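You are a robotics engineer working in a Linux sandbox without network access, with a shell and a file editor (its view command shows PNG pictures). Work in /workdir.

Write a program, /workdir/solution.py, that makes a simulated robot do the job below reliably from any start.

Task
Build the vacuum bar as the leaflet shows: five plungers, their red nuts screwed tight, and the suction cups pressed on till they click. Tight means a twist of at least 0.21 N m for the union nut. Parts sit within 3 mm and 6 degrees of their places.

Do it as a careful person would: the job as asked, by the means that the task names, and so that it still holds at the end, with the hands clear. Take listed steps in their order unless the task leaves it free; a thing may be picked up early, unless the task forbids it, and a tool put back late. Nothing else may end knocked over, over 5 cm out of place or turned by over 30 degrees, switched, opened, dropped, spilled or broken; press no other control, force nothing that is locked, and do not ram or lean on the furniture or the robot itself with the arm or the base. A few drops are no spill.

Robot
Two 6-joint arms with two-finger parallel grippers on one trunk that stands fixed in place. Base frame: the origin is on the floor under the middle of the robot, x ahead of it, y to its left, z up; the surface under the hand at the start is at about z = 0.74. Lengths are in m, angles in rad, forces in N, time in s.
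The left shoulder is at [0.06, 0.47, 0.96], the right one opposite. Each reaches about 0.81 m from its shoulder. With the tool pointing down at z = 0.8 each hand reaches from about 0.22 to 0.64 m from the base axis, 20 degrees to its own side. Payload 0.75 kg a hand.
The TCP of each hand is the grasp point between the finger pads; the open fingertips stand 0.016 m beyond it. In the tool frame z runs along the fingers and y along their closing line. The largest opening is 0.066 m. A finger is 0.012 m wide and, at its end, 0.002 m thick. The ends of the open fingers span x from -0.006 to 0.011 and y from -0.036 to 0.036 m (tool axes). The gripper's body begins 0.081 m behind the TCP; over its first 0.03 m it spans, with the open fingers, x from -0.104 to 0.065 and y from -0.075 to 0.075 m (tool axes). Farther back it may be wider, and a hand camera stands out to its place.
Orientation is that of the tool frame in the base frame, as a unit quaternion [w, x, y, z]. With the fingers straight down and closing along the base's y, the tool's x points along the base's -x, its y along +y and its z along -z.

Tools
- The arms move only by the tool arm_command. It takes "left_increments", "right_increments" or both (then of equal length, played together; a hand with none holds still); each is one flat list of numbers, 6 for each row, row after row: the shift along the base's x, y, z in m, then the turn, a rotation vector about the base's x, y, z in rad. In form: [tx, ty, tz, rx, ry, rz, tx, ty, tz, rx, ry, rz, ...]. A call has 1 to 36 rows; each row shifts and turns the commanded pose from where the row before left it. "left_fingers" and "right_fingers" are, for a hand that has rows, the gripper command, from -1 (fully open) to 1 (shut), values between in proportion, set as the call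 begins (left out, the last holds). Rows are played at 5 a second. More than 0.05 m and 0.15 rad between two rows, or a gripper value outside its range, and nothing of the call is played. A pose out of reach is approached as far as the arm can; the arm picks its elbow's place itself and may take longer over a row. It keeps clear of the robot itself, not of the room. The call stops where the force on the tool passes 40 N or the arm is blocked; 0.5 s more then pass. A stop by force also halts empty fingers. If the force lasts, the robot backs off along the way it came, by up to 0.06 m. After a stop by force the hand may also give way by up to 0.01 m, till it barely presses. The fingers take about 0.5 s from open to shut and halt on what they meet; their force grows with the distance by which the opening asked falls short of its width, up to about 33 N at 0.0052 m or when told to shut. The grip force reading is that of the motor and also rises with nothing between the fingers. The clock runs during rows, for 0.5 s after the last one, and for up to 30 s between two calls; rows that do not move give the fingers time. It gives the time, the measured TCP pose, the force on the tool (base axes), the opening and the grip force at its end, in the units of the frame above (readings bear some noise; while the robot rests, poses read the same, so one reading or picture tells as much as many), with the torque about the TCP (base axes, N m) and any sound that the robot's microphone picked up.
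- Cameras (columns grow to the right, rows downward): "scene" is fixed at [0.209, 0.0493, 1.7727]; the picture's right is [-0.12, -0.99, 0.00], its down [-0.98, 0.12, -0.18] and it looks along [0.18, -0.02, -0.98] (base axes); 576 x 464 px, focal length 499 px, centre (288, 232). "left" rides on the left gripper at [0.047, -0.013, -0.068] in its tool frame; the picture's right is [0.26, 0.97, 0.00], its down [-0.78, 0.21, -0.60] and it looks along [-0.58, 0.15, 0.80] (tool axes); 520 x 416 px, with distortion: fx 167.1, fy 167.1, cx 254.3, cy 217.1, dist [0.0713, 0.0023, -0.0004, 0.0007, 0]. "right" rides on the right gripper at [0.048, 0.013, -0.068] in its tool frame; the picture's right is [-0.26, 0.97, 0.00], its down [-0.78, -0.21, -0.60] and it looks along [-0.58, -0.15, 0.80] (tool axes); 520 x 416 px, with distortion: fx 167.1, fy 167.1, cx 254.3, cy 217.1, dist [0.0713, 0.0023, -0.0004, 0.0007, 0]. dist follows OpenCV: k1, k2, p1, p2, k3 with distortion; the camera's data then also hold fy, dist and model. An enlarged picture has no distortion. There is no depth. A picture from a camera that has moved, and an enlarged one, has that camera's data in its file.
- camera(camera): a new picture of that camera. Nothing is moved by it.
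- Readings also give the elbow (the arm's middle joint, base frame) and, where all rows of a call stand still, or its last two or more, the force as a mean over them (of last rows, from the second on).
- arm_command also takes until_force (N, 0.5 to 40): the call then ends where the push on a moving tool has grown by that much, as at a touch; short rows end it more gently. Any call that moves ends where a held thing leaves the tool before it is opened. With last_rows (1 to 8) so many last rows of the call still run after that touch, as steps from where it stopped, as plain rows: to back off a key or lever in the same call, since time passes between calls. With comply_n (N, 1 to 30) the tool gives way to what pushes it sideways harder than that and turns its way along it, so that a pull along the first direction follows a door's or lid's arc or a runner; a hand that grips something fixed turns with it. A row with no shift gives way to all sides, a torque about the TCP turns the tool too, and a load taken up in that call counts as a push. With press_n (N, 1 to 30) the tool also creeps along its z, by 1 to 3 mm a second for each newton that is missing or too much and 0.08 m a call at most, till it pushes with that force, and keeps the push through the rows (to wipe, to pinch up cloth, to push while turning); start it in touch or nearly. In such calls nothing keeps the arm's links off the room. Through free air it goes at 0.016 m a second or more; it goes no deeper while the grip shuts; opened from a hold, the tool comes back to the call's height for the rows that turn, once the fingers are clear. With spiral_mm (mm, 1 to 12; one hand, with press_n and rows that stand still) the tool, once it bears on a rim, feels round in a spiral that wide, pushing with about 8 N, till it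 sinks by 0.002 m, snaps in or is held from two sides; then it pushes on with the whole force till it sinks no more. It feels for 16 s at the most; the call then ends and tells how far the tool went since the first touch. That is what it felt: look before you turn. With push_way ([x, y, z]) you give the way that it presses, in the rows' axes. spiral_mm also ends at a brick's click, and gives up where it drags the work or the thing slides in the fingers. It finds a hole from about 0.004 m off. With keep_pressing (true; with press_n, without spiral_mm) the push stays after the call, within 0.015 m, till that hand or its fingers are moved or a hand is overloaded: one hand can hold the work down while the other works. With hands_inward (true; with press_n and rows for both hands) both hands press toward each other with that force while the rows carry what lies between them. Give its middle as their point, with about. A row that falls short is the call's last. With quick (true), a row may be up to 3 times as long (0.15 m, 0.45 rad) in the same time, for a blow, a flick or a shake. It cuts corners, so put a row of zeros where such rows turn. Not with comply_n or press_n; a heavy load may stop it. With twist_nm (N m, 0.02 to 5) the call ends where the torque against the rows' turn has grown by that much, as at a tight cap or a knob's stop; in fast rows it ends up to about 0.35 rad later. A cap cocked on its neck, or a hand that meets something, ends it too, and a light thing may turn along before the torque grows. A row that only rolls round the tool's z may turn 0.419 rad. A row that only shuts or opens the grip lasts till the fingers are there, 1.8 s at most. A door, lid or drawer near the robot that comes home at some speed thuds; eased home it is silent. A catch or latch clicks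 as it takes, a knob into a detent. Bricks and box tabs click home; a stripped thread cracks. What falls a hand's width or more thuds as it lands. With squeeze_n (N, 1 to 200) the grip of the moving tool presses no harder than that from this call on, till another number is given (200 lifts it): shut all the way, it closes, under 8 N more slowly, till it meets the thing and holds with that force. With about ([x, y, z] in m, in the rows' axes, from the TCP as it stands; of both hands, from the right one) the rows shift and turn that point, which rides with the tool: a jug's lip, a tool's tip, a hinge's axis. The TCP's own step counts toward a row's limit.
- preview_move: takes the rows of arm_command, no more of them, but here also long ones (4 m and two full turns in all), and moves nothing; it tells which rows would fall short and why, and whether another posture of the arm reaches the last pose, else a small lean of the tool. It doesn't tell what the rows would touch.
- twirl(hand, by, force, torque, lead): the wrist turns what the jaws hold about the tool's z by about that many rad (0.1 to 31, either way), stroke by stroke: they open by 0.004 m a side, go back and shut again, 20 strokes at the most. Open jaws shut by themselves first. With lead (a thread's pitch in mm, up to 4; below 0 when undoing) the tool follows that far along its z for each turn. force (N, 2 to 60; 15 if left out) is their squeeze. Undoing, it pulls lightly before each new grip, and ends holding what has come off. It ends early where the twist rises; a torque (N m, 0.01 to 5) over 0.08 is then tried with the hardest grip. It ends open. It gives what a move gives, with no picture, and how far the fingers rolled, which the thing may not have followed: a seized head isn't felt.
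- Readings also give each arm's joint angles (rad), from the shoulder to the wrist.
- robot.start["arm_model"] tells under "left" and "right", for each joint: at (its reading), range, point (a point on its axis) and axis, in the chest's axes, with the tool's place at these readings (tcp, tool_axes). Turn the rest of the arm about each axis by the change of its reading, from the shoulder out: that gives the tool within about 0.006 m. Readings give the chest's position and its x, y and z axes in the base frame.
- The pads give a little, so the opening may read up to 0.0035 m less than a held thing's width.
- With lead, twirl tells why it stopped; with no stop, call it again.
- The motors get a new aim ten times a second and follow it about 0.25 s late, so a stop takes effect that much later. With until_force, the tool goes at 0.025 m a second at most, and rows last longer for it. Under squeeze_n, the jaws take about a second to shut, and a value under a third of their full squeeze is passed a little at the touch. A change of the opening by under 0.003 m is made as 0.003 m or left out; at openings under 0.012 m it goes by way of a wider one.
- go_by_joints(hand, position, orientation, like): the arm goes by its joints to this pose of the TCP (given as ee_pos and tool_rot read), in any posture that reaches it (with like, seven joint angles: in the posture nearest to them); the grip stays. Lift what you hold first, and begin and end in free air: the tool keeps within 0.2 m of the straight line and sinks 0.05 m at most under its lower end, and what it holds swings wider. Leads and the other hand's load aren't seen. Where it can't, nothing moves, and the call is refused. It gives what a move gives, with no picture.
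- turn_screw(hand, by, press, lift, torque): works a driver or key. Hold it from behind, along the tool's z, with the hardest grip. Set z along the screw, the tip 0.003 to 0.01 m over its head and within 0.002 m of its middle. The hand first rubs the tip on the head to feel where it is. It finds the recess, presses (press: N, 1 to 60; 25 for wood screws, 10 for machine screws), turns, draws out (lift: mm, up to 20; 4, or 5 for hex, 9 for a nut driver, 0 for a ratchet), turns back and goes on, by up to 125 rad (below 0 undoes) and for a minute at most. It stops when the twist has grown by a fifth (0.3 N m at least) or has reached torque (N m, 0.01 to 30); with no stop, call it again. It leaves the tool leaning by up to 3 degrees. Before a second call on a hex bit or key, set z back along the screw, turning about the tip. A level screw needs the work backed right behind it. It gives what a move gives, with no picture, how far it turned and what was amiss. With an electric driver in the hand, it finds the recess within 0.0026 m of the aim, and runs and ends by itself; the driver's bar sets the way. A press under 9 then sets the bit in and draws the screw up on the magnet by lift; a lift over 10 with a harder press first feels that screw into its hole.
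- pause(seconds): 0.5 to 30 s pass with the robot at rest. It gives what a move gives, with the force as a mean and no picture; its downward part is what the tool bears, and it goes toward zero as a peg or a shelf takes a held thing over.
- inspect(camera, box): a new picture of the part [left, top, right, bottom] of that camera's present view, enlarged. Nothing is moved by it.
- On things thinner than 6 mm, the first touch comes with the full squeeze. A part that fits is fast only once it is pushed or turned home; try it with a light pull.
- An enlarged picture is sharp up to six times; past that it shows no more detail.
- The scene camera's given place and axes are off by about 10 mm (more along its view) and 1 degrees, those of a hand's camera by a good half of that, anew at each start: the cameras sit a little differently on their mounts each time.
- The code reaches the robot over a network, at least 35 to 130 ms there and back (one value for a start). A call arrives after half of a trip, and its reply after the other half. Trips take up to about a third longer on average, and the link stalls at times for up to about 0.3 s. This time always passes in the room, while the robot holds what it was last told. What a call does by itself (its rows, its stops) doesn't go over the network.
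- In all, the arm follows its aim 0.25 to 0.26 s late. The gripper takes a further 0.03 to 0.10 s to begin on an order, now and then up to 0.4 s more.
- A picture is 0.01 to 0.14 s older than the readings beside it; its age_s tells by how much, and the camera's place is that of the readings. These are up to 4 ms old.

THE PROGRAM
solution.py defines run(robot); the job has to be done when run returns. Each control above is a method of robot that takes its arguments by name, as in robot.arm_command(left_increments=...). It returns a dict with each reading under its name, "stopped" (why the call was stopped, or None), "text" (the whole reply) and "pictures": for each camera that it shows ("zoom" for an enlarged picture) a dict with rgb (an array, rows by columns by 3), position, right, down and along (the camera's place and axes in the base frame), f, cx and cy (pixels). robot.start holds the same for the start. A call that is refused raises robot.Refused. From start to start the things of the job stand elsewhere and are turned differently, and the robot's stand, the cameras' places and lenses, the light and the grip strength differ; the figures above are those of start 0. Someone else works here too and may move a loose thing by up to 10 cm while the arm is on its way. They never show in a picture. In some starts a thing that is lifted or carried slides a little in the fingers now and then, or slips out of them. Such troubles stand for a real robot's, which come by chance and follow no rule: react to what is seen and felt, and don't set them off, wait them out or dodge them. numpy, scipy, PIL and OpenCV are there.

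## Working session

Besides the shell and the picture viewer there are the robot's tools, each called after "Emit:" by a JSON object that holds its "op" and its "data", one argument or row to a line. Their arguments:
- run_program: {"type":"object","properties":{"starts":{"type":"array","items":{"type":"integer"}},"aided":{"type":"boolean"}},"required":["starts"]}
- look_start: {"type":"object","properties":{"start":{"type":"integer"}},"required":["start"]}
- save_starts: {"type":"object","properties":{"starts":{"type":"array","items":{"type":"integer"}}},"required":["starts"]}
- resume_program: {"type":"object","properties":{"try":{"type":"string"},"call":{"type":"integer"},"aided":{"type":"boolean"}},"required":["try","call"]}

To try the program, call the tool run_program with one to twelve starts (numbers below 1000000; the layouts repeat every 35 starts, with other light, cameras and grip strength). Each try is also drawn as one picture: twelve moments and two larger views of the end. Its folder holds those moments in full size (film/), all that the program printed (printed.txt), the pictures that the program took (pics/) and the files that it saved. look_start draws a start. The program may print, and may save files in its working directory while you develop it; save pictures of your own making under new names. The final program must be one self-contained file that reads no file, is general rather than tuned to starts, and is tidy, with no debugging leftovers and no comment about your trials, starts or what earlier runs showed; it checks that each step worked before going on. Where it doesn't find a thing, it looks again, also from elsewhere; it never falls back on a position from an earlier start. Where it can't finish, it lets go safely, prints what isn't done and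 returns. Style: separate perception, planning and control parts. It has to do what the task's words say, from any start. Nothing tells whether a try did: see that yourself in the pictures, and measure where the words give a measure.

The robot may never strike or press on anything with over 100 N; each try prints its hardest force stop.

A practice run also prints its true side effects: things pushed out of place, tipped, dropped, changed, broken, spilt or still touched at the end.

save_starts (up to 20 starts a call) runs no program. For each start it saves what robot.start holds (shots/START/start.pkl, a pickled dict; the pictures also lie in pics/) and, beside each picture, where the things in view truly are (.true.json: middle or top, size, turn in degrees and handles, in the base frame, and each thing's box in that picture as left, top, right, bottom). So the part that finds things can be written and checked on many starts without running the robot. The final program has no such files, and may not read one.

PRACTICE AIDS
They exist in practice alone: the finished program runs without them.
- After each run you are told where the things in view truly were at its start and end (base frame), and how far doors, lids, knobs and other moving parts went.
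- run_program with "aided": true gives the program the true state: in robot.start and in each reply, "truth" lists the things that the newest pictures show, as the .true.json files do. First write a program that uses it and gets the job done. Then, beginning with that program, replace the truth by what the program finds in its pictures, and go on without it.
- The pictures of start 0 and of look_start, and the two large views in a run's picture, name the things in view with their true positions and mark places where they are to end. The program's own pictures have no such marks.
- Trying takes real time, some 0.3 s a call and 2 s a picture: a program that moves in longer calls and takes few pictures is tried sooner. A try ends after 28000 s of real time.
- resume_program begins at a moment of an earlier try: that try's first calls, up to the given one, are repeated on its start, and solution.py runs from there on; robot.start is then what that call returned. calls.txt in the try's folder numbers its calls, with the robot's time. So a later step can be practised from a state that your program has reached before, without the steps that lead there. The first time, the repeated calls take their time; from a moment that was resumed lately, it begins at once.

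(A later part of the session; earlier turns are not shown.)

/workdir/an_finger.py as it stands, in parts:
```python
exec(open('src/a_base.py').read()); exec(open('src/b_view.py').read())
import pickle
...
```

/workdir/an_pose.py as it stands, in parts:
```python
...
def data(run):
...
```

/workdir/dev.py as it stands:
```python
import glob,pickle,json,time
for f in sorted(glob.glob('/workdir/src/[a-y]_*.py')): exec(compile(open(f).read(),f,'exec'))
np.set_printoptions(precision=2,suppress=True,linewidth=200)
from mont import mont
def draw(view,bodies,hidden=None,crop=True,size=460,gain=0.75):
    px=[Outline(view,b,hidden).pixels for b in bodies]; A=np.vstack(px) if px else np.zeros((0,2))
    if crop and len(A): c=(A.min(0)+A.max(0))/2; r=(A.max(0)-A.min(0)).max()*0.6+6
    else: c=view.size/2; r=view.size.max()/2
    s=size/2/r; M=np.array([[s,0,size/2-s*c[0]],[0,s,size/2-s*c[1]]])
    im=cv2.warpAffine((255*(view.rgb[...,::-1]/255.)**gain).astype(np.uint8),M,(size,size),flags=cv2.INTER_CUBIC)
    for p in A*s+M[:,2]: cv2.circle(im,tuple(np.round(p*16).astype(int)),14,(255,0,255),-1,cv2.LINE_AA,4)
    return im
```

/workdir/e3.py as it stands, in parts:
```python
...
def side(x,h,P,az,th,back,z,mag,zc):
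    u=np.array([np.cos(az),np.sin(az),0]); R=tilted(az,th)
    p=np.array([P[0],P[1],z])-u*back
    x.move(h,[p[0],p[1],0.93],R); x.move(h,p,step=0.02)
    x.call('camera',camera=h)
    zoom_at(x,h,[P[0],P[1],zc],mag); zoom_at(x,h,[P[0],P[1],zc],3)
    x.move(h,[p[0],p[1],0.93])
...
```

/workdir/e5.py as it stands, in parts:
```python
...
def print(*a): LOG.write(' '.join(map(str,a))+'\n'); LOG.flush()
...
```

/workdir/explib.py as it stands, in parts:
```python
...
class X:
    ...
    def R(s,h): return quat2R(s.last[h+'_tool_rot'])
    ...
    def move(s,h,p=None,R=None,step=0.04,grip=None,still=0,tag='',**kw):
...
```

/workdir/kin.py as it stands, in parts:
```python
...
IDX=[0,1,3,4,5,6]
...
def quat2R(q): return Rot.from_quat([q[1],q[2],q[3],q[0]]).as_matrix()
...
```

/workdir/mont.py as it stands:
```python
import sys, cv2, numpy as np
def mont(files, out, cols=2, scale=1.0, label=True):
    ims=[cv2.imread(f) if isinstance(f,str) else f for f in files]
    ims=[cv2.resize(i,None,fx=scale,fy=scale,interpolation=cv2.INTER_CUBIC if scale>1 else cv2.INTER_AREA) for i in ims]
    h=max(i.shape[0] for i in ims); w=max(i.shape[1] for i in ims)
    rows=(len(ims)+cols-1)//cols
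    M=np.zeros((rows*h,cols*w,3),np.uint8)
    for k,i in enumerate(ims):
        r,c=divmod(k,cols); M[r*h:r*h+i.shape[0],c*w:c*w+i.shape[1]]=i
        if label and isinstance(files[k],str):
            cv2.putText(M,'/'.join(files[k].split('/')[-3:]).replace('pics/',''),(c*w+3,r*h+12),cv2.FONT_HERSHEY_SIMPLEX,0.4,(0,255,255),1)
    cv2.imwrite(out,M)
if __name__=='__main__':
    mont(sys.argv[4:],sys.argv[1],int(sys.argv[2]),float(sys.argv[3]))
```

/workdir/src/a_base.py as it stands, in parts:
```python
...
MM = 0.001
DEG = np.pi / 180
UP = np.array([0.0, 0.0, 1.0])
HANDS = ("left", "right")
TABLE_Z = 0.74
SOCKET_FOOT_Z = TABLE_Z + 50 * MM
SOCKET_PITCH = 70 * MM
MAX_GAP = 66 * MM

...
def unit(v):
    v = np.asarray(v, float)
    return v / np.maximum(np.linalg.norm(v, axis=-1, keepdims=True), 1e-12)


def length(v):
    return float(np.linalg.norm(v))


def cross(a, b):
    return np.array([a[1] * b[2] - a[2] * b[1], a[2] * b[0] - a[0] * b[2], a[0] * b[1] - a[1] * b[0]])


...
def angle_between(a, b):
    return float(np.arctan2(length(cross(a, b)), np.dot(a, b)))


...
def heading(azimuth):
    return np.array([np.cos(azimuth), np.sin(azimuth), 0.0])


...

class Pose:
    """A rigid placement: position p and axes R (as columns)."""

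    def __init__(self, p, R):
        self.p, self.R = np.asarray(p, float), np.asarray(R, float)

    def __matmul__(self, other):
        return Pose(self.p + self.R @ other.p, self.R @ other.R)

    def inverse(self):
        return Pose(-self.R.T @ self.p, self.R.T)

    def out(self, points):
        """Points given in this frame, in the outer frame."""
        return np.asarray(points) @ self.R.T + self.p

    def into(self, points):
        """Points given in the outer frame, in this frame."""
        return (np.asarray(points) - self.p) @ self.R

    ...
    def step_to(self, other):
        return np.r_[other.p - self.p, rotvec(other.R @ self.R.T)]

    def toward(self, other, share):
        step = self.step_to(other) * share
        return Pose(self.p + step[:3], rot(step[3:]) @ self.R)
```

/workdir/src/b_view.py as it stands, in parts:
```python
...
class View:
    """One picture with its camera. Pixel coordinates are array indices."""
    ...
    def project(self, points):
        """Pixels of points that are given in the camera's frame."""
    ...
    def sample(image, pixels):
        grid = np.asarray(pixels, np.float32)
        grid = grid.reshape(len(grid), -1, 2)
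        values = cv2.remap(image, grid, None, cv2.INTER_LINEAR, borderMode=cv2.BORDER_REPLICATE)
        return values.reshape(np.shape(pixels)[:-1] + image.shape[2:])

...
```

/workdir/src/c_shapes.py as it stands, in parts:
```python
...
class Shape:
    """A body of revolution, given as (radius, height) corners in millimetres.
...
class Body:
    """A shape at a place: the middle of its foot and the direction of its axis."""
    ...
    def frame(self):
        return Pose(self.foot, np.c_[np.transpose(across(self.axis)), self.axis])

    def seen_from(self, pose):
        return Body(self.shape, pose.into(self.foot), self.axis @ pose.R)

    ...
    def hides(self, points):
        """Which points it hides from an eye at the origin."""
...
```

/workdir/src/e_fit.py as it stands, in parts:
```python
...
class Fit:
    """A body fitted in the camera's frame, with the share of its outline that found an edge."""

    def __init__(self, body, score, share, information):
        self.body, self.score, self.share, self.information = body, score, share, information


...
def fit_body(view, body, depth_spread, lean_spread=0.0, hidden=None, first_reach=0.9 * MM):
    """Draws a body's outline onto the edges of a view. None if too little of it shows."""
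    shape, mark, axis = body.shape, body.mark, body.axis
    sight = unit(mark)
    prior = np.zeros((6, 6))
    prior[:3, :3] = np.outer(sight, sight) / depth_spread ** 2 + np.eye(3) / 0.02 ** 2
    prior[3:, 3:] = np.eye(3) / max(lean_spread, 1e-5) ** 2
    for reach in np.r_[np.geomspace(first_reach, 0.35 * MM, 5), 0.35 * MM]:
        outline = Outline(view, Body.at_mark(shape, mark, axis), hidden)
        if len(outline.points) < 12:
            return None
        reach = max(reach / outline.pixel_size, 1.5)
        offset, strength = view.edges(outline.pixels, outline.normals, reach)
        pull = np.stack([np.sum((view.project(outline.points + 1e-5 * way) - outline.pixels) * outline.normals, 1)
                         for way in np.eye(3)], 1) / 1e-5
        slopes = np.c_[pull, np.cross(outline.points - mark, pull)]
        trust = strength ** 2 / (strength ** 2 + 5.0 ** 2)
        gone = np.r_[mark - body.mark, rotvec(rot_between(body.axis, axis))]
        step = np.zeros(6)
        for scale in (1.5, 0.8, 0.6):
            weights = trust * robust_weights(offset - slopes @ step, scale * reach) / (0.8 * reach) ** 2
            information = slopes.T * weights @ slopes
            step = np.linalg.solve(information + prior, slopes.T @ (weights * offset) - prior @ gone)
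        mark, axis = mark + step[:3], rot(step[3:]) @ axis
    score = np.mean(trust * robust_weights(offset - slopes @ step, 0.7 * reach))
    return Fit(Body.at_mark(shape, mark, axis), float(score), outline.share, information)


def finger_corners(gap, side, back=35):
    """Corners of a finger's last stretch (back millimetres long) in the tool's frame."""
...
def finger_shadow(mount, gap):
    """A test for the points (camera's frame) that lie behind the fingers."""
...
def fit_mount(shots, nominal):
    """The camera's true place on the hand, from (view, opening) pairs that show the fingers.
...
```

```bash
cd /workdir && python3 - <<'E'
import re
s=open('src/a_base.py').read()
s=s.replace('''UP = np.array([0.0, 0.0, 1.0])
''','''X, Y, UP = np.eye(3)
''').replace('''SOCKET_FOOT_Z = TABLE_Z + 50 * MM
SOCKET_PITCH = 70 * MM
''','')
s=s.replace('''class Pose:''','''def axes_of(first, second):
    """Right-handed axes: one along first, one as near to second as can be."""
    third = unit(cross(first, second))
    return np.c_[first, cross(third, first), third]


def about_y(angle):
    c, s = np.cos(angle), np.sin(angle)
    return np.array([[c, 0, s], [0, 1, 0], [-s, 0, c]])


def about_z(angle):
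    c, s = np.cos(angle), np.sin(angle)
    return np.array([[c, -s, 0], [s, c, 0], [0, 0, 1]])


class Pose:''')
open('src/a_base.py','w').write(s)
E
cat > src/d_dims.py <<'E'
PLUNGER = Shape(
    "plunger",
    corners=[(0, 0), (5, 0), (6, 0.7), (6, 15.8), (9.1, 16.3), (9.1, 17.8), (8.4, 18.7), (5.5, 18.7), (5.5, 37.7),
             (6.1, 37.7), (6.1, 48.9), (5.3, 50), (3.9, 50), (3.9, 57.1), (3, 58), (0, 58)],
    rims=[(6, 0.7), (9.1, 16.3), (9.1, 17.8), (8.4, 18.7), (6.1, 37.7), (6.1, 48.9), (3.9, 50), (3.9, 57.1), (3, 58)],
    flanks=[(6, 0.7, 6, 15.8), (6.1, 37.7, 6.1, 48.9), (3.9, 50, 3.9, 57.1)], mark=42)
NUT = Shape(
    "nut",
    corners=[(10, 0), (14.7, 0), (14.7, 13.6), (6.3, 13.6), (6.3, 11), (10, 11)],
    rims=[(14.7, 0), (14.7, 13.6), (6.3, 13.6)],
    flanks=[(14.7, 0, 14.7, 13.6)], mark=12)
CUP = Shape(
    "cup",
    corners=[(0, 0), (9, 0), (9, 10.7), (13, 12.7), (9.5, 15.2), (13, 17.8), (9.2, 20), (15.1, 24.9), (14.5, 25),
             (3.7, 22.4), (0, 22.4)],
    rims=[(9, 0), (13, 12.7), (13, 17.8), (15.1, 24.9), (3.7, 22.4)],
    flanks=[(9, 0, 9, 10.7), (9.2, 20, 15.1, 24.9)], mark=20)
SOCKET = Shape(
    "socket",
    corners=[(6.3, 0), (9.5, 0), (9.5, 9.3), (9.7, 9.3), (9.5, 18), (6.3, 18)],
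    rims=[(9.5, 0), (9.7, 9.3), (9.5, 18), (6.3, 18)],
    flanks=[(9.5, 0, 9.5, 9.3), (9.7, 9.3, 9.7, 17)], mark=16)

BAR_TOP = 48 * MM  # above the table
SOCKET_PITCH = 70 * MM


E
cat > src/g_arm.py <<'E'
# ======================================================================
# Estimation: the arms and the world
# ======================================================================

class Arm:
    """The kinematics of one arm. The left arm's angles are mirrored, so both share the formulas."""
    JOINTS = [0, 1, 3, 4, 5, 6]

    def __init__(self, start, name):
        model = start["arm_model"][name]
        _, shoulder, elbow, _, wrist, _ = np.array(model["point"])[self.JOINTS]
        self.shoulder = shoulder + start["chest position"]
        self.upper, self.fore = length(elbow - shoulder), length(wrist - elbow)
        self.hand = length(model["tcp"] - wrist)
        self.bend = np.arctan2(np.dot(cross(UP, elbow - shoulder), model["axis"][1]),
                               elbow[2] - shoulder[2]) - model["at"][1]
        self.limits = np.array(model["range"])[self.JOINTS]
        self.reach = self.upper + self.fore
        tool = Pose(np.add(model["tcp"], start["chest position"]),
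                    Rotation.from_matrix(np.transpose(model["tool_axes"])).as_matrix())
        self.wide_view = View(start["pictures"][name])
        self.mount = tool.inverse() @ self.wide_view.read_pose

    def chain(self, angles):
        """The tool's pose, and a point on each joint's axis with that axis."""
        swing = about_z(angles[0])
        elbow = self.shoulder + self.upper * swing @ about_y(angles[1] + self.bend)[:, 2]
        forearm = swing @ about_y(angles[1] + angles[2]) @ about_z(angles[3])
        wrist = elbow + self.fore * forearm[:, 2]
        tool = forearm @ about_y(angles[4]) @ about_z(angles[5])
        points = np.array([self.shoulder, self.shoulder, elbow, wrist, wrist, wrist])
        axes = np.array([UP, swing[:, 1], swing[:, 1], forearm[:, 2], forearm[:, 1], tool[:, 2]])
        return Pose(wrist + self.hand * tool[:, 2], tool), points, axes

    def pose(self, angles):
        return self.chain(angles)[0]

    def stretch(self, pose):
        """From the shoulder to the wrist."""
        return pose.p - self.hand * pose.R[:, 2] - self.shoulder

    def angles(self, pose):
        """Joint angles for a pose; for one out of reach, those of the stretched arm."""
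        stretch = self.stretch(pose)
        span = np.clip(length(stretch), 0.05, self.reach - 1e-4)
        at_shoulder = np.arccos((span ** 2 + self.upper ** 2 - self.fore ** 2) / (2 * span * self.upper))
        at_wrist = np.arccos((span ** 2 + self.fore ** 2 - self.upper ** 2) / (2 * span * self.fore))
        swing, slope = np.arctan2(stretch[1], stretch[0]), angle_between(UP, stretch)
        lift = slope - at_shoulder - self.bend
        hand = (about_z(swing) @ about_y(slope + at_wrist)).T @ pose.R
        return np.array([swing, lift, slope + at_wrist - lift, np.arctan2(hand[1, 2], hand[0, 2]),
                         np.arccos(np.clip(hand[2, 2], -1, 1)), np.arctan2(hand[2, 1], -hand[2, 0])])

    def load(self, angles):
        """Roughly the torque with which the arm's weight bears on each joint."""
        tool, points, axes = self.chain(angles)
        centres = np.array([points[1:3].mean(0), points[2:4].mean(0), points[3], tool.out([-0.015, 0, -0.11])])
        weights = np.array([8, 6, 3, 7]) * (np.arange(6)[:, None] <= [1, 2, 3, 5])
        return np.einsum("jm,jmk,jk->j", weights, np.cross(UP, centres - points[:, None]), axes)


E
cat > src/h_world.py <<'E'
class Part:
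    """A part whose place is kept in the world's estimate. Its foot lies `level` above the table."""

    def __init__(self, shape, slots, axis, level):
        self.shape, self.slots, self.axis, self.level = shape, slots, axis, level

    def body(self, state):
        x, y, table = state[self.slots]
        return Body(self.shape, [x, y, table + self.level], self.axis)


class Socket:
    """One of the bar's five sockets."""
    shape = SOCKET

    def __init__(self, slots, number):
        self.slots, self.number = slots, number

    def body(self, state):
        x, y, yaw, table = state[self.slots]
        return Body(SOCKET, [x, y, table + BAR_TOP] + (self.number - 2) * SOCKET_PITCH * heading(yaw))


class World:
    """A Kalman filter over the errors of the arms and cameras and the places of the things.

    Each arm has joint offsets, sag under its own weight, a camera that sits a little
    off its mount, and the rounding of its readings, which is drawn anew with each move.
    """
    OFFSET, SAG, MOUNT, ROUNDING = (np.arange(6) + 6 * k for k in range(4))

    def __init__(self, arms):
        self.arms = arms
        self.state, self.cover = np.zeros(0), np.zeros((0, 0))
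        spread = np.r_[np.array([1, 0.6, 0.6, 1.6, 1.2, 1.5]) * DEG, np.array([0, 1, 2, 8, 8, 0.1]) * 1e-3,
                       [7 * MM] * 3, [0.5 * DEG] * 3, [0.6e-3] * 6]
        self.slots = {name: self.extend(np.zeros(24), spread) for name in arms}
        self.table = self.extend([TABLE_Z], [1 * MM])[0]
        self.bar = self.extend([0.5, 0, np.pi / 2], [1, 1, 1])
        self.sockets = [Socket(np.r_[self.bar, self.table], number) for number in range(5)]

    def extend(self, values, spread):
        slots = len(self.state) + np.arange(len(values))
        self.state, self.cover = np.r_[self.state, values], np.pad(self.cover, (0, len(values)))
        self.reset(slots, values, spread)
        return slots

    def reset(self, slots, values, spread):
        """Forgets all that was known of some quantities, and starts them afresh."""
        self.state[slots] = values
        self.cover[slots, :] = self.cover[:, slots] = 0
        self.loosen(slots, spread)

    def loosen(self, slots, spread):
        self.cover[slots, slots] += np.square(spread)

    def add_part(self, body, spread=0.05):
        slots = np.r_[self.extend(body.foot[:2], [spread] * 2), self.table]
        return Part(body.shape, slots, body.axis, body.foot[2] - self.table_z)

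    @property
    def table_z(self):
        return self.state[self.table]

    def body(self, thing):
        return thing.body(self.state)

    def note_move(self, name, travel):
        self.reset(self.slots[name][self.ROUNDING], 0, np.full(6, 0.6e-3))
        self.loosen(self.slots[name][self.OFFSET], 0.4e-3 * np.sqrt(np.abs(travel)))

    def joint_errors(self, name, angles):
        """How far the joints truly stand from their readings."""
        own = self.state[self.slots[name]]
        return own[self.OFFSET] + own[self.SAG] * self.arms[name].load(angles) + own[self.ROUNDING]

    def mount(self, name):
        return self.arms[name].mount.nudged(self.state[self.slots[name][self.MOUNT]])

    def tool(self, name, angles):
        return self.arms[name].pose(angles + self.joint_errors(name, angles))

    def camera(self, name, angles):
        return self.tool(name, angles) @ self.mount(name)

    def predict(self, name, angles, things):
        """Where a camera should see the marks of some things, and how that depends on the state.

        A sighting is (x / z, y / z, log z) in the camera's frame.
        """
        arm, own = self.arms[name], self.slots[name]
        tool, points, axes = arm.chain(angles + self.joint_errors(name, angles))
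        camera, load = tool @ self.mount(name), arm.load(angles)
        sightings, slopes = [], []
        for thing in things:
            mark = self.body(thing).mark
            x, y, z = seen = camera.into(mark)
            z = max(z, 0.01)
            moves = np.zeros((len(self.state), 3))
            by_joint = np.cross(mark - points, axes) @ camera.R
            moves[own] = np.r_[by_joint, by_joint * load[:, None], -np.eye(3), np.cross(seen, np.eye(3)), by_joint]
            for slot in thing.slots:
                nudged = self.state.copy()
                nudged[slot] += 1e-5
                moves[slot] = (thing.body(nudged).mark - mark) @ camera.R / 1e-5
            sightings.append([x / z, y / z, np.log(z)])
            slopes.append(np.array([[1, 0, -x / z], [0, 1, -y / z], [0, 0, 1]]) @ moves.T / z)
        return np.ravel(sightings), np.vstack(slopes)

    def doubt(self, name, angles, thing):
        """How far across the line of sight a thing may be from where it is expected (one deviation)."""
        sighting, slopes = self.predict(name, angles, [thing])
        return np.exp(sighting[2]) * np.sqrt(np.linalg.eigvalsh(slopes[:2] @ self.cover @ slopes[:2].T)[-1])

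    def update(self, name, angles, things, fits):
        """Takes in what one picture shows."""
        seen = np.concatenate([fit.sighting for fit in fits])
        noise = np.diag(np.concatenate([fit.spread for fit in fits]) ** 2)
        before = self.state
        for _ in range(3):
            expected, slopes = self.predict(name, angles, things)
            gain = np.linalg.solve(slopes @ self.cover @ slopes.T + noise, slopes @ self.cover).T
            self.state = before + gain @ (seen - expected + slopes @ (self.state - before))
        self.shrink(gain, slopes, noise)

    def take_mount(self, name, change, information):
        """Takes in a measurement of a camera's place on its hand."""
        slots = self.slots[name][self.MOUNT]
        slopes, noise = np.eye(len(self.state))[slots], np.linalg.inv(information)
        gain = np.linalg.solve(slopes @ self.cover @ slopes.T + noise, slopes @ self.cover).T
        self.state = self.state + gain @ (change - self.state[slots])
        self.shrink(gain, slopes, noise)

    def shrink(self, gain, slopes, noise):
        keep = np.eye(len(self.state)) - gain @ slopes
        self.cover = keep @ self.cover @ keep.T + gain @ noise @ gain.T


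E
cat > /tmp/a.py <<'E'
exec(open('dev.py').read())
from kin import *
L=pickle.load(open('runs/004_start4/log.pkl','rb')); st=L[0][2]
for h in HANDS:
    A=Arm(st,h); print(A.upper,A.fore,A.hand,A.bend,A.mount.p*1000)
    for n,kw,r in L[:40:6]+[l for l in L if l[0]=='arm_command'][::5]:
        if h+'_ee_pos' in r:
            P=Pose(r[h+'_ee_pos'],quat2R(r[h+'_tool_rot'])); q=A.angles(P); s=1 if h=='right' else -1
            print((q-np.array(r[h+'_joint angles'])[IDX]*[s,1,1,s,1,s])*1000, abs(A.pose(q).step_to(P)).max().round(7),A.load(q))
E
PYTHONPATH=. python3 /tmp/a.py; ls runs/006_start4/pics | head -20; cat an_finger.py | head -30
```

```text
000_left.json
000_left.png
000_right.json
000_right.png
000_scene.json
000_scene.png
003_zoom.json
003_zoom.png
004_left.json
004_left.png
006_zoom.json
006_zoom.png
009_zoom.json
009_zoom.png
011_zoom.json
011_zoom.png
012_left.json
012_left.png
015_zoom.json
015_zoom.png
exec(open('src/a_base.py').read()); exec(open('src/b_view.py').read())
import pickle
from scipy.optimize import least_squares
np.set_printoptions(precision=2,suppress=True,linewidth=200)
def mount(st,h):
    m=st['arm_model'][h]; C=np.array(st['chest axes']).T
    tool=Pose(st[h+'_ee_pos'],Rotation.from_matrix(np.array(m['tool_axes']).T).as_matrix())
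    return tool.inverse()@View(st['pictures'][h]).read_pose
def verts(m,gap,sg):
    x0,x1,s0,s1,yi,th,si,so=m; L=35
    V=[]
    for z,d in ((16,0),(16-L,L)):
        for x in (x0-s0*d,x1+s1*d):
            for y in (yi+si*d,yi+th+so*d): V.append([x,sg*(y+gap*500),z])
    return np.array(V)*MM
def outline(view,cam,m,gap):
    out=[]
    for sg in (-1,1):
        V=cam.into(verts(m,gap,sg)); xy=(V[:,:2]/V[:,2:]).astype(np.float32)
        idx=cv2.convexHull(xy,returnPoints=False).ravel()
        for i,j in zip(idx,np.roll(idx,-1)):
            if i>=4 and j>=4: continue
            n=14 if max(i,j)>=4 else (6 if abs(i-j)==2 else 2)
            for t in (np.arange(n)+.7)/(n+.4): out.append((sg,i,j,t))
    return np.array(out)
def pts(cam,m,gap,O,dt=0):
    V={s:verts(m,gap,s) for s in (-1,1)}; V=np.where(O[:,0,None,None]<0,V[-1],V[1]); k=np.arange(len(O))
    t=O[:,3:]+dt; return cam.into(V[k,O[:,1].astype(int)]*(1-t)+V[k,O[:,2].astype(int)]*t)
def match(view,cam,m,gap,reach):
    O=outline(view,cam,m,gap); uv=view.project(pts(cam,m,gap,O)); tg=unit(view.project(pts(cam,m,gap,O,0.01))-uv); nr=np.c_[tg[:,1],-tg[:,0]]Traceback (most recent call last):
  File "/tmp/a.py", line 1, in <module>
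    exec(open('dev.py').read())
    ~~~~^^^^^^^^^^^^^^^^^^^^^^^
  File "<string>", line 2, in <module>
  File "/workdir/src/a_base.py", line 8, in <module>
    import cv2
ModuleNotFoundError: No module named 'cv2'
```

```bash
cd /workdir && cat > py <<'E'
#!/bin/sh
cd /workdir; OMP_NUM_THREADS=1 PYTHONPATH=/workdir:$PYTHONPATH exec python3 "$@"
E
chmod +x py; ./py /tmp/a.py
```

```text
0.30581891700808833 0.2999968166497771 0.19972536143414535 0.19601533733156296 [ 47.1  -12.01 -68.73]
[-0.48 -1.13  1.29  0.47 -1.51 -1.59] 0.0 [ 0.    6.47  3.95 -0.08  0.06  0.  ]
[ 0.22  0.43 -2.23  1.02  0.51 -1.07] 0.0 [ 0.    9.62  3.82 -0.04  0.05 -0.01]
[ 0.16 -0.35 -0.18 -1.57  0.54 -0.1 ] 0.0 [ 0.    1.88  4.    0.02  0.11 -0.  ]
[ 2.21 -0.9  -0.16  0.22  1.15 -0.22] 0.0 [ 0.    1.86  4.    0.03  0.1  -0.  ]
[-0.63 -0.72 -0.97  0.22  0.76 -1.05] 0.0 [ 0.    1.86  4.    0.03  0.1  -0.  ]
[-0.95  0.53 -0.49  0.21  1.02 -1.38] 0.0 [ 0.    1.85  4.    0.03  0.1  -0.  ]
[ 0.08 -1.1   0.11  2.33  1.28 -0.97] 0.0 [ 0.    6.94  3.72 -0.09  0.17 -0.01]
[-0.07 -0.4  -1.78  1.42  1.68 -1.47] 0.0 [ 0.    7.85  3.91 -0.11  0.11 -0.  ]
[-0.14 -2.38  3.38  1.3  -5.16 -0.07] 0.0 [ 0.    8.29  3.85 -0.11  0.04  0.01]
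[-0.97 -1.52  1.26  0.66 -1.4  -1.16] 0.0 [ 0.    4.86  3.98  0.06  0.08 -0.  ]
0.3058132436635143 0.2999738821964339 0.19972548660599126 0.1958444044456074 [ 47.63  12.25 -68.17]
[ 1.03  1.09 -1.1  -2.09  0.73  0.03] 0.0 [ 0.    6.21  3.93  0.09  0.04 -0.  ]
[-2.45  1.1  -2.17  0.25  2.07 -0.13] 0.0 [ 0.    1.87  3.99 -0.04  0.1   0.  ]
[ 1.12  0.6  -0.43 -2.35 -0.18  0.33] 0.0 [ 0.    6.21  3.93  0.09  0.04 -0.  ]
[-0.13  0.97 -1.4  -1.03  0.17 -1.4 ] 0.0 [0.   8.01 3.92 0.06 0.08 0.01]
[-0.06  0.1  -1.47  0.52  0.15 -0.47] 0.0 [0.   8.05 3.91 0.13 0.06 0.01]
[-1.11  0.11 -0.99  0.28  2.06  0.48] 0.0 [ 0.    8.33  3.92  0.04  0.18 -0.02]
[-2.25  1.8  -1.62  0.26  0.83  0.08] 0.0 [ 0.    1.87  3.99 -0.04  0.1   0.  ]
[-0.21  0.16 -0.21 -1.25  0.66  0.1 ] 0.0 [ 0.    1.88  4.   -0.03  0.1   0.  ]
[-0.02  0.85 -1.66 -1.24  1.4   2.3 ] 0.0 [ 0.    1.88  4.   -0.03  0.1   0.  ]
[-1.03  0.99 -1.75  0.76 -0.63  1.29] 0.0 [ 0.    1.88  4.   -0.03  0.1   0.  ]
```

```bash
cd /workdir && python3 - <<'E'
s=open('src/e_fit.py').read()
s=s.replace('''    def __init__(self, body, score, share, information):
        self.body, self.score, self.share, self.information = body, score, share, information
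''','''    def __init__(self, view, body, score, share, information):
        self.body, self.score, self.share, self.information = body, score, share, information
        x, y, z = body.mark
        self.sighting = np.array([x / z, y / z, np.log(z)])
        sideways = np.hypot(0.25 / view.f, 0.15 * MM / z) / max(score * share / 0.5, 0.3)
        self.spread = np.array([sideways, sideways, 0.015 + sideways * z / 0.01])
''').replace("return Fit(Body.at_mark","return Fit(view, Body.at_mark")
open('src/e_fit.py','w').write(s)
s=open('src/g_arm.py').read()
s=s.replace('''        self.limits = np.array''','''        self.mirror = np.array([-1, 1, 1, -1, 1, -1]) if name == "left" else np.ones(6)
        self.limits = np.array''')
open('src/g_arm.py','w').write(s)
E
cat > src/m_control.py <<'E'
# ======================================================================
# Control
# ======================================================================

class Hand:
    """Moves one arm. The poses that it takes and tells are true ones, as the world has them.

    Friction makes each joint trail its aim. The hand keeps track of that lead, and
    puts it on the other side whenever a joint is to turn back.
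    """
    PLAY = np.array([2.5, 11, 6, 5, 5, 2.5]) * 1e-3
    ROW = 0.04, 0.12
    ROWS_PER_CALL = 36

    def __init__(self, robot, world, name):
        self.robot, self.world, self.name = robot, world, name
        self.arm = world.arms[name]
        self.reply = robot.start
        self.lead = np.zeros(6)
        self.held = None  # the body in the fingers, in the tool's frame

    def reading(self, key):
        return np.array(self.reply[f"{self.name}_{key}"])

    @property
    def angles(self):
        return self.reading("joint angles")[Arm.JOINTS] * self.arm.mirror

    @property
    def gap(self):
        return float(self.reading("finger_gap"))

    @property
    def pose(self):
        return self.world.tool(self.name, self.angles)

    @property
    def camera(self):
        return self.world.camera(self.name, self.angles)

    def take(self, reply):
        before, self.reply = self.angles, reply
        self.world.note_move(self.name, self.angles - before)

    def readings_at(self, pose):
        """What the joints will read when the tool is truly at a pose."""
        angles = self.arm.angles(pose)
        return angles - self.world.joint_errors(self.name, angles)

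    def command(self, rows, gap=None, **options):
        options[f"{self.name}_increments"] = [float(value) for value in np.ravel(rows)]
        if gap is not None:
            options[f"{self.name}_fingers"] = float(np.clip(1 - 2 * gap / MAX_GAP, -1, 1))
        self.take(self.robot.arm_command(**options))

    def split(self, path):
        """A path of joint angles from where the arm is, cut so that no step is too long for a row."""
        steps = [self.angles]
        for angles in path:
            step = self.arm.pose(steps[-1]).step_to(self.arm.pose(angles))
            count = int(max(length(step[:3]) / self.ROW[0], length(step[3:]) / self.ROW[1],
                            np.abs(angles - steps[-1]).max() / 0.15)) + 1
            steps += list(np.linspace(steps[-1], angles, count + 1)[1:])
        return steps[1:]

    def play(self, path, rest=0, **options):
        """Follows a path of joint readings. False if the robot stopped on the way."""
        path = self.split(path)
        path += path[-1:] * rest
        for first in range(0, len(path), self.ROWS_PER_CALL):
            steps = np.array([self.angles] + path[first:first + self.ROWS_PER_CALL])
            leads = [self.lead]
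            for step in np.diff(steps, axis=0):
                leads.append(np.clip(leads[-1] + 8 * step, -self.PLAY, self.PLAY))
            aims = [self.arm.pose(angles) for angles in steps + leads]
            self.command([a.step_to(b) for a, b in zip(aims, aims[1:])], **options)
            if self.reply["stopped"] or "out of reach" in self.reply["text"]:
                self.lead = np.zeros(6)
                return False
            stuck = np.clip(steps[-1] + leads[-1] - self.angles, -self.PLAY, self.PLAY)
            self.lead = np.where(np.abs(steps[-1] - steps[0]) > 0.03, leads[-1], stuck)
        return True

    def move(self, pose, pace=0.03, **options):
        """Goes straight to a pose, by at most `pace` a row, and slows toward the end."""
        here = self.pose
        step = here.step_to(pose)
        count = int(1.5 * max(length(step[:3]) / pace, length(step[3:]) / 0.11)) + 1
        shares = np.sin(np.linspace(0, np.pi / 2, count + 1)[1:])
        return self.play([self.readings_at(here.toward(pose, share)) for share in shares], **options)

    def miss(self, pose, point):
        """By how much a point of the tool falls short of where a pose would have it."""
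        return pose.out(point) - self.pose.out(point)

    def settle(self, pose, tolerance, point=np.zeros(3), tries=4):
        """Goes to a pose, and corrects till a point of the tool is within the tolerance, seen from above."""
        for _ in range(tries):
            miss = self.miss(pose, point)
            if length(miss[:2]) < tolerance and abs(miss[2]) < 2 * tolerance:
                return True
            self.move(pose)
        return length(self.miss(pose, point)[:2]) < tolerance

    def grip(self, gap, rest=1, **options):
        self.command(np.zeros((rest, 6)), gap, **options)


E
cat > src/k_plan.py <<'E'
# ======================================================================
# Planning
# ======================================================================

def pointing(azimuth, tilt):
    """The tool's axes with the fingers leaning toward an azimuth and the camera on the low side."""
    return about_z(azimuth) @ about_y(np.pi - tilt)


def hold_pose(held, target, closing):
    """The tool's pose that has a held body at the target, the fingers closing along a direction."""
    R = axes_of(target.axis, closing) @ axes_of(held.axis, Y).T
    return Pose(target.foot - R @ held.foot, R)


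def grasp_of(shape, lean, height, depth):
    """A body in the tool's frame: its axis leans from the fingers' and at `height` lies `depth` past the TCP."""
    axis = -np.array([np.sin(lean), 0, np.cos(lean)])
    return Body(shape, np.array([2 * MM, 0, depth]) - height * axis, axis)


E
cat > src/i_eye.py <<'E'
class Eye:
    """Looks through one hand's camera, and tells the world what it sees."""

    def __init__(self, robot, world, hand):
        self.robot, self.world, self.hand = robot, world, hand
        self.lens = hand.arm.wide_view

    def wide(self):
        return View(self.robot.camera(camera=self.hand.name)["pictures"][self.hand.name])

    def zoom(self, points, margin=0.0):
        """An enlarged picture of some points (camera's frame) and a margin round them."""
        points = np.asarray(points)
        pixels = self.lens.project(np.vstack([points + margin * way for way in (X, Y, -X, -Y)]))
        low, high, size = pixels.min(0), pixels.max(0), self.lens.size
        half = size / 2 * np.clip(np.max((high - low) / size), 1 / 6, 0.7)
        middle = np.clip((low + high) / 2, half, size - half)
        box = [int(round(value)) for value in np.r_[middle - half, middle + half]]
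        return View(self.robot.inspect(camera=self.hand.name, box=box)["pictures"]["zoom"])

    def screen(self, others=()):
        """A test for the points (camera's frame) behind the fingers, what they hold, or other bodies."""
        mount, camera = self.world.mount(self.hand.name), self.hand.camera
        fingers = finger_shadow(mount, self.hand.gap)
        bodies = [body.seen_from(camera) for body in others]
        return lambda points: np.any([fingers(points)] + [body.hides(points) for body in bodies], axis=0)

    def calibrate(self):
        """Measures the camera's place on the hand by the fingers, at two openings."""
        shots, nominal = [], self.hand.arm.mount
        for gap in (MAX_GAP, 20 * MM):
            self.hand.grip(gap, rest=2)
            tips = nominal.into(np.vstack([finger_corners(self.hand.gap, side, back=20) for side in (-1, 1)]))
            shots += [(self.wide(), self.hand.gap), (self.zoom(tips, 14 * MM), self.hand.gap)]
        change, information, score = fit_mount(shots, nominal)
        if score > 0.4:
            self.world.take_mount(self.hand.name, change, information)
        return change, information, score


E
cat > /tmp/a.py <<'E'
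exec(open('dev.py').read())
L=pickle.load(open('runs/006_start4/log.pkl','rb')); st=L[0][2]
for i,(n,kw,r) in enumerate(L):
    if n=='arm_command': last=r
    elif n!='start': print(i,n,kw,last[kw['camera']+'_finger_gap'])
for h in HANDS:
    A=Arm(st,h); shots=[(A.wide_view,st[h+'_finger_gap'])]
    t=time.time(); c,I,s=fit_mount(shots,A.mount); print(h,'start only',c[:3]*1000,c[3:]/DEG,s,np.sqrt(np.diag(np.linalg.inv(I)))*1000,time.time()-t)
    for n,kw,r in L:
        if n=='arm_command': last=r
        elif n!='start' and kw['camera']==h and last[h+'_finger_gap']>0.005: shots.append((View(list(r['pictures'].values())[0]),last[h+'_finger_gap']))
    t=time.time(); c,I,s=fit_mount(shots,A.mount); print(h,len(shots),c[:3]*1000,c[3:]/DEG,s,np.sqrt(np.diag(np.linalg.inv(I)))*1000,time.time()-t)
ims=[]
for s_ in range(20):
    st=pickle.load(open(f'shots/{s_}/start.pkl','rb'))
    for h in HANDS:
        A=Arm(st,h); c,I,s=fit_mount([(A.wide_view,st[h+'_finger_gap'])],A.mount); print(s_,h,c[:3]*1000,c[3:]/DEG,round(s,2))
E
./py /tmp/a.py
```

```text
3 inspect {'camera': 'left', 'box': [168, 140, 342, 279]} 0.0659
4 camera {'camera': 'left'} 0.0659
6 inspect {'camera': 'left', 'box': [168, 140, 342, 279]} 0.0429
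8 inspect {'camera': 'left', 'box': [168, 140, 342, 279]} 0.0199
10 inspect {'camera': 'left', 'box': [168, 140, 342, 279]} 0.0
11 camera {'camera': 'left'} 0.0
14 inspect {'camera': 'right', 'box': [168, 140, 342, 279]} 0.0659
15 camera {'camera': 'right'} 0.0659
17 inspect {'camera': 'right', 'box': [168, 140, 342, 279]} 0.0429
19 inspect {'camera': 'right', 'box': [168, 140, 342, 279]} 0.0199
21 inspect {'camera': 'right', 'box': [168, 140, 342, 279]} 0.0
22 camera {'camera': 'right'} 0.0
27 camera {'camera': 'right'} 0.0659
28 inspect {'camera': 'right', 'box': [93, 106, 465, 403]} 0.0659
29 camera {'camera': 'right'} 0.0659
30 inspect {'camera': 'right', 'box': [205, 162, 335, 266]} 0.0659
32 camera {'camera': 'right'} 0.0659
33 inspect {'camera': 'right', 'box': [92, 106, 463, 403]} 0.0659
34 camera {'camera': 'right'} 0.0659
35 inspect {'camera': 'right', 'box': [203, 161, 333, 265]} 0.0659
37 camera {'camera': 'right'} 0.0659
38 inspect {'camera': 'right', 'box': [93, 106, 464, 403]} 0.0659
39 camera {'camera': 'right'} 0.0659
40 inspect {'camera': 'right', 'box': [204, 160, 334, 264]} 0.0659
42 camera {'camera': 'right'} 0.0659
43 inspect {'camera': 'right', 'box': [204, 160, 334, 264]} 0.0659
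left start only [-1.57 -4.73 18.25] [-0.01  0.5   0.54] 0.9299366096330686 [0.36 0.17 0.1  2.46 4.21 0.92] 0.012639999389648438
left 5 [-1.34 -4.65 18.02] [-0.08  0.35  0.55] 0.8445700541176954 [0.09 0.07 0.04 1.04 1.09 0.41] 0.0322270393371582
right start only [ 6.08 -4.11 -3.44] [ 0.9 -0.5  0.7] 0.9550707973220021 [0.65 0.31 0.22 3.57 6.24 1.21] 0.008985042572021484
right 19 [ 5.93 -4.19 -3.62] [ 0.76 -0.39  0.76] 0.7730508531933747 [0.09 0.06 0.04 0.75 0.94 0.25] 0.12305045127868652
0 left [ 0.03 -3.24  0.63] [-0.31  0.09 -0.43] 0.96
0 right [-5.54  2.65 -7.53] [ 0.04 -0.03 -0.27] 0.94
1 left [ 2.83  3.21 -2.54] [-0.46  0.27 -0.4 ] 0.92
1 right [-2.36 -2.94 -8.74] [ 0.07 -0.    0.78] 0.94
2 left [5.01 6.21 3.96] [ 0.22  0.32 -0.7 ] 0.95
2 right [-3.28  2.02 13.35] [ 0.17 -0.49 -0.58] 0.91
3 left [ 3.54 -5.9  -2.21] [-0.04  0.16 -0.38] 0.91
3 right [ 2.79 -2.09  2.3 ] [ 0.42 -0.16 -0.08] 0.95
4 left [-1.57 -4.73 18.25] [-0.01  0.5   0.54] 0.93
4 right [ 6.08 -4.11 -3.44] [ 0.9 -0.5  0.7] 0.96
5 left [-2.2  -2.98  0.03] [ 0.26 -0.17 -0.42] 0.93
5 right [ 2.11  0.99 -2.33] [ 0.07 -0.04 -0.02] 0.93
6 left [-10.05   0.07   5.11] [ 0.06 -0.23  0.38] 0.92
6 right [-2.6   4.8  11.53] [ 0.5   0.37 -0.21] 0.92
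7 left [8.47 1.28 2.05] [-0.6   0.18 -0.17] 0.93
7 right [ 3.22 -2.66 -7.24] [-0.02 -0.51 -0.36] 0.97
8 left [ -3.84   1.26 -12.59] [-0.3   0.11  0.45] 0.96
8 right [ 2.16  2.92 -0.37] [ 0.67 -0.37  0.11] 0.96
9 left [1.7  0.17 0.06] [ 0.11  0.73 -0.46] 0.95
9 right [ 2.56 -3.94 -4.43] [ 0.09 -0.13  0.84] 0.97
10 left [-4.38 -3.26 -6.6 ] [ 0.06 -0.18  0.1 ] 0.92
10 right [-0.26  0.15  1.48] [-0.11  0.2  -0.62] 0.93
11 left [  2.52  -1.26 -10.35] [ 0.03 -0.   -0.7 ] 0.95
11 right [-3.01  2.02 -1.18] [-0.26 -0.5   0.47] 0.9
12 left [ 0.24 -1.   -0.2 ] [ 0.04  0.3  -0.02] 0.92
12 right [0.81 0.06 1.59] [-0.09  0.16  0.03] 0.94
13 left [0.93 2.59 2.9 ] [-0.75  0.48  0.57] 0.92
13 right [2.26 5.42 8.35] [-0.3   0.04  0.36] 0.97
14 left [-0.94  1.94 -0.67] [-0.53 -0.22 -0.35] 0.95
14 right [ 3.55 -0.04 18.18] [-0.51  0.5   0.07] 0.43
15 left [-4.53 -0.31 -2.15] [-0.1  -0.43 -0.13] 0.96
15 right [ 0.13  5.74 -9.45] [0.17 0.08 0.08] 0.96
16 left [-5.41  2.15 10.7 ] [-0.42  0.31 -0.4 ] 0.96
16 right [0.31 2.69 0.19] [ 0.64 -0.02  0.62] 0.95
17 left [-5.41  0.57 -2.17] [-0.03  0.15 -0.32] 0.96
17 right [  0.37  -3.71 -10.99] [-0.01 -0.1   0.47] 0.92
18 left [ 2.84 -0.61  8.  ] [-0.6   0.02  0.27] 0.95
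18 right [ 2.97  1.   -6.29] [ 0.03 -0.41 -0.42] 0.93
19 left [ -3.09  -0.28 -12.38] [ 0.41  0.14 -0.58] 0.95
19 right [-0.16  5.16  5.88] [-0.13 -0.22  0.68] 0.97
```

```bash
cd /workdir && cat > /tmp/a.py <<'E'
exec(open('dev.py').read())
import an_pose
st,out=an_pose.data('004_start12'); T=st['truth']; bar=[t for t in T if t['name']=='vacuum bar'][0]; print(bar)
c=np.array(bar['centre']); yaw=bar['yaw']*DEG
cand=[]
for o in out:
    if len(o['P'])<6: continue
    v=View(o['pic']); cam=Pose(o['pic']['position']+o['x'][:3],rot(o['x'][3:])@o['Rm'].T)
    cand.append((length(cam.p-c),v,cam))
cand.sort(key=lambda t:t[0]); ims=[]
for d,v,cam in cand[:12:3]:
  print(d,cam.p-c)
  for z in (0.744,0.788):
    u,w=np.meshgrid(np.arange(-230,230,.5),np.arange(-60,60,.5))
    P=np.r_[c[:2],z]+(u[...,None]*heading(yaw)+w[...,None]*heading(yaw+np.pi/2))*MM
    im=v.sample(v.rgb,v.project(cam.into(P)))[...,::-1].copy()
    for k in range(-200,201,20): cv2.line(im,(460+2*k,0),(460+2*k,12 if k%100 else 30),(0,255,255))
    for k in range(-40,41,20): cv2.line(im,(0,120+2*k),(15,120+2*k),(0,255,255))
    ims.append(im)
cv2.imwrite('tmp/a.png',np.vstack([np.hstack(ims[i:i+2]) for i in range(0,len(ims),2)]))
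E
./py /tmp/a.py
```

```text
{'name': 'vacuum bar', 'centre': [0.487, -0.02, 0.773], 'size': [0.366, 0.09, 0.066], 'yaw': 88.0, 'tilt': 0, 'foot_top_z': [0.74, 0.806]}
0.21886642088107328 [-0.12 -0.09  0.16]
0.26670821816468904 [-0.01 -0.14  0.23]
0.31527912499783967 [-0.06 -0.19  0.24]
0.3640961122305332 [-0.19 -0.24  0.2 ]
```

View /workdir/tmp/a.png

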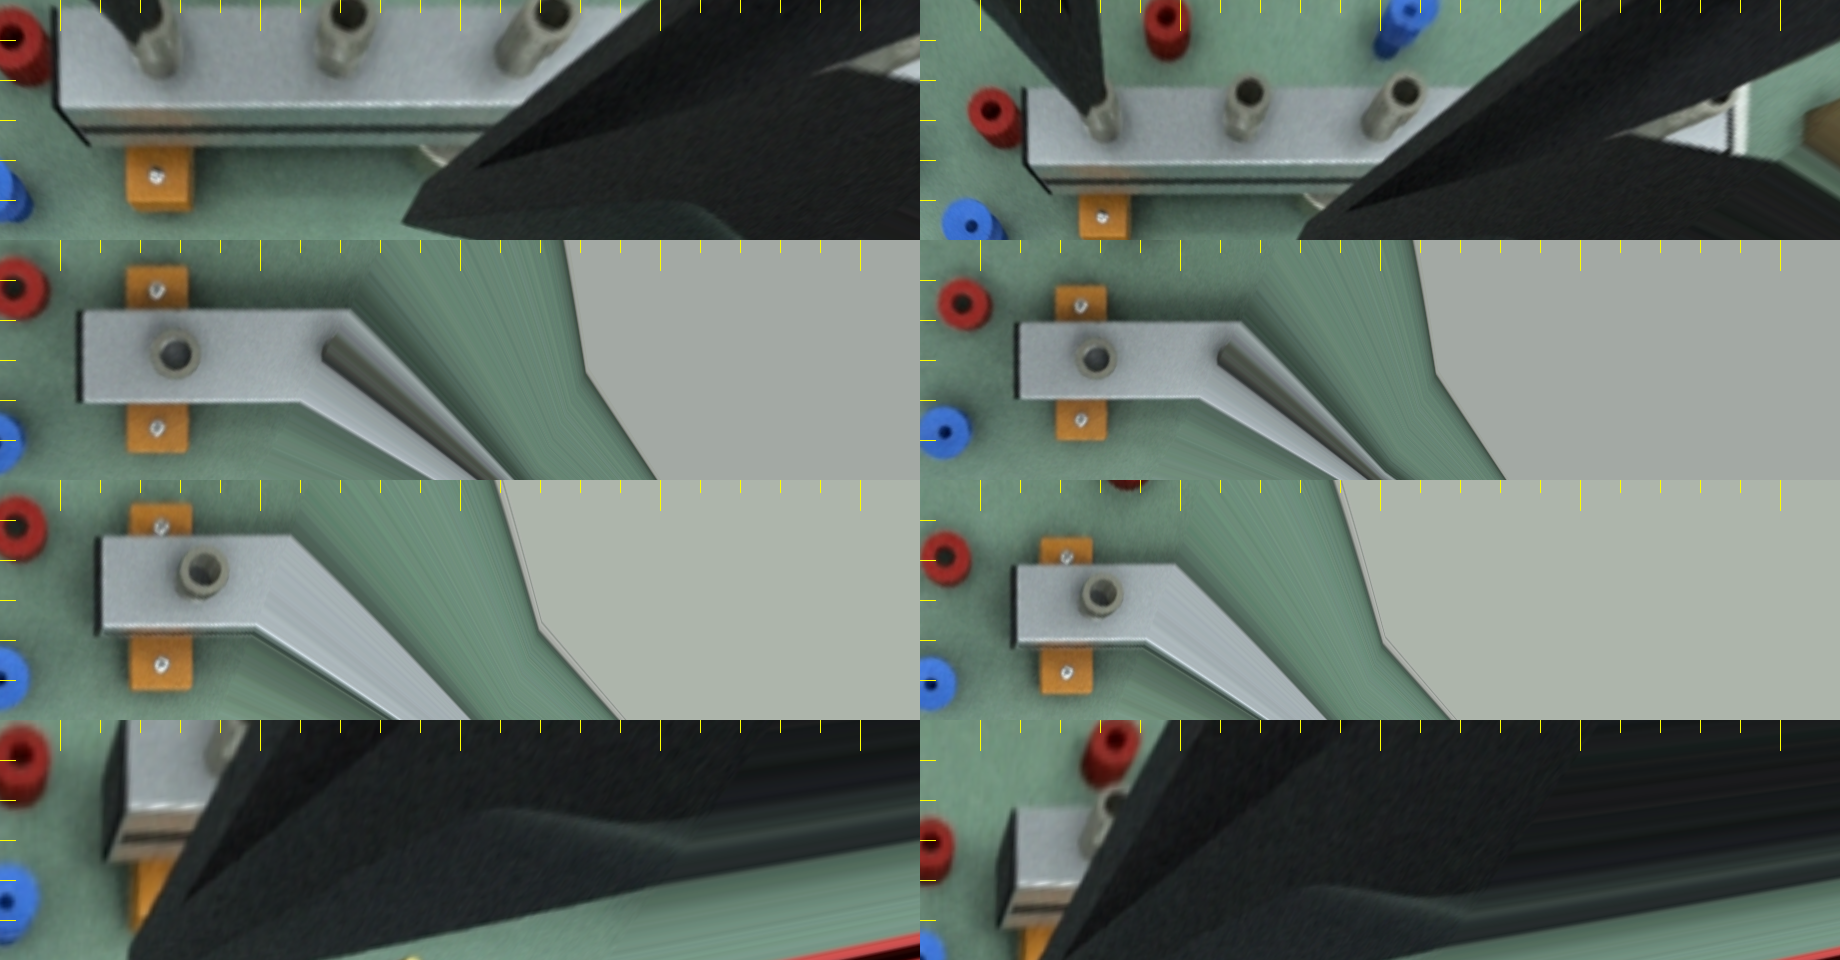

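```bash
cd /workdir && cat > /tmp/a.py <<'E'
exec(open('dev.py').read())
import matplotlib
E
cat > /tmp/a.py <<'E'
exec(open('dev.py').read())
ims=[];tab=[]
for s_ in range(20):
    st=pickle.load(open(f'shots/{s_}/start.pkl','rb'))
    for h in HANDS:
        v=View(st['pictures'][h]); T=json.load(open(f'shots/{s_}/pics/000_{h}.true.json'))['things']
        r,g,b=np.moveaxis(v.smooth+4,-1,0); m=(g>1.08*r)&(g>1.05*b)&(g>50); tb=np.median(v.smooth[m],0); tab.append(np.r_[tb,tb[1]/tb[0],tb[1]/tb[2],m.mean()])
        o=[]
        for t in T:
            if t['name']=='spring plunger' and 'box' in t:
                l,tp,rr,bt=t['box']; P=v.rgb[max(tp,0):bt+1,max(l,0):rr+1].reshape(-1,3).astype(float)
                if len(P)<20: continue
                y=np.minimum(P[:,0],P[:,1])-P[:,2]; k=y.argmax(); o.append(P[k].astype(int).tolist())
                c=((l+rr)//2,(tp+bt)//2); ims.append(cv2.resize(cv2.getRectSubPix(v.rgb[...,::-1].copy(),(40,40),c),(120,120),interpolation=cv2.INTER_CUBIC))
        if h=='left': print(s_,tab[-1],o)
tab=np.array(tab); print(tab.min(0),tab.max(0))
n=len(ims)//15*15
cv2.imwrite('tmp/a.png',np.vstack([np.hstack(ims[i:i+15]) for i in range(0,n,15)]))
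E
./py /tmp/a.py
```

```text
0 [112.47 132.74 108.11   1.18   1.23   0.41] [[140, 108, 46], [104, 90, 55], [243, 223, 154], [104, 90, 55], [193, 158, 82]]
1 [103.81 122.83 101.67   1.18   1.21   0.4 ] [[131, 102, 47], [104, 86, 47], [231, 196, 111], [109, 89, 44], [173, 133, 53]]
2 [116.77 145.79 124.7    1.25   1.17   0.41] [[133, 111, 58], [139, 117, 58], [179, 149, 72], [110, 105, 66], [75, 69, 47]]
3 [105.24 132.31 114.89   1.26   1.15   0.33] [[131, 125, 86], [235, 220, 158], [125, 106, 57], [110, 110, 76], [115, 107, 69]]
4 [139.32 170.28 148.72   1.22   1.14   0.34] [[243, 211, 117], [179, 148, 71], [171, 141, 65], [223, 186, 91], [147, 141, 90]]
5 [106.95 131.21 111.92   1.23   1.17   0.36] [[134, 110, 59], [97, 95, 64], [155, 140, 92], [69, 71, 44]]
6 [113.13 137.58 116.41   1.22   1.18   0.33] [[81, 81, 54], [100, 95, 63], [94, 94, 64], [93, 78, 38], [188, 156, 85]]
7 [112.6  137.4  117.37   1.22   1.17   0.39] [[130, 100, 41], [118, 101, 60], [81, 69, 28], [118, 100, 53]]
8 [ 99.79 123.42 107.11   1.24   1.15   0.3 ] [[162, 139, 78], [81, 80, 50], [91, 83, 51], [75, 74, 47], [114, 94, 51]]
9 [107.55 136.63 113.4    1.27   1.2    0.38] [[110, 104, 60], [158, 134, 62], [232, 207, 124], [141, 124, 69], [182, 174, 117]]
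10 [136.15 151.73 123.01   1.11   1.23   0.33] [[165, 121, 55], [245, 197, 115], [154, 114, 49], [255, 240, 152]]
11 [124.76 153.28 133.96   1.23   1.14   0.32] [[247, 232, 151], [111, 104, 60], [154, 127, 62], [108, 104, 68], [131, 130, 87]]
12 [112.92 136.34 115.9    1.21   1.18   0.26] [[198, 169, 99], [151, 129, 77], [97, 91, 54], [107, 100, 67], [174, 150, 91]]
13 [113.44 137.26 120.31   1.21   1.14   0.37] [[190, 174, 118], [140, 111, 51], [207, 186, 119], [198, 166, 94], [236, 227, 172]]
14 [106.02 136.37 126.75   1.29   1.08   0.36] [[172, 149, 83], [106, 100, 65], [117, 109, 76], [107, 105, 73]]
15 [133.74 164.71 146.34   1.23   1.13   0.28] [[240, 219, 141], [124, 124, 85], [149, 129, 74], [243, 221, 145], [123, 113, 84]]
16 [113.49 134.98 110.21   1.19   1.22   0.24] [[113, 112, 75], [112, 98, 65], [172, 146, 79], [146, 123, 69], [113, 105, 66]]
17 [104.29 126.85 109.42   1.22   1.16   0.39] [[123, 96, 38], [182, 148, 73], [210, 176, 106], [107, 91, 60]]
18 [122.47 146.91 123.72   1.2    1.19   0.33] [[213, 188, 119], [152, 130, 76], [255, 240, 168], [111, 106, 69], [112, 103, 63]]
19 [101.42 132.33 116.21   1.3    1.14   0.33] [[125, 107, 55], [145, 125, 69], [193, 175, 110], [135, 123, 79], [82, 82, 57]]
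[ 93.44 115.51  97.66   1.11   1.08   0.19] [144.67 174.62 150.49   1.3    1.23   0.41]
```

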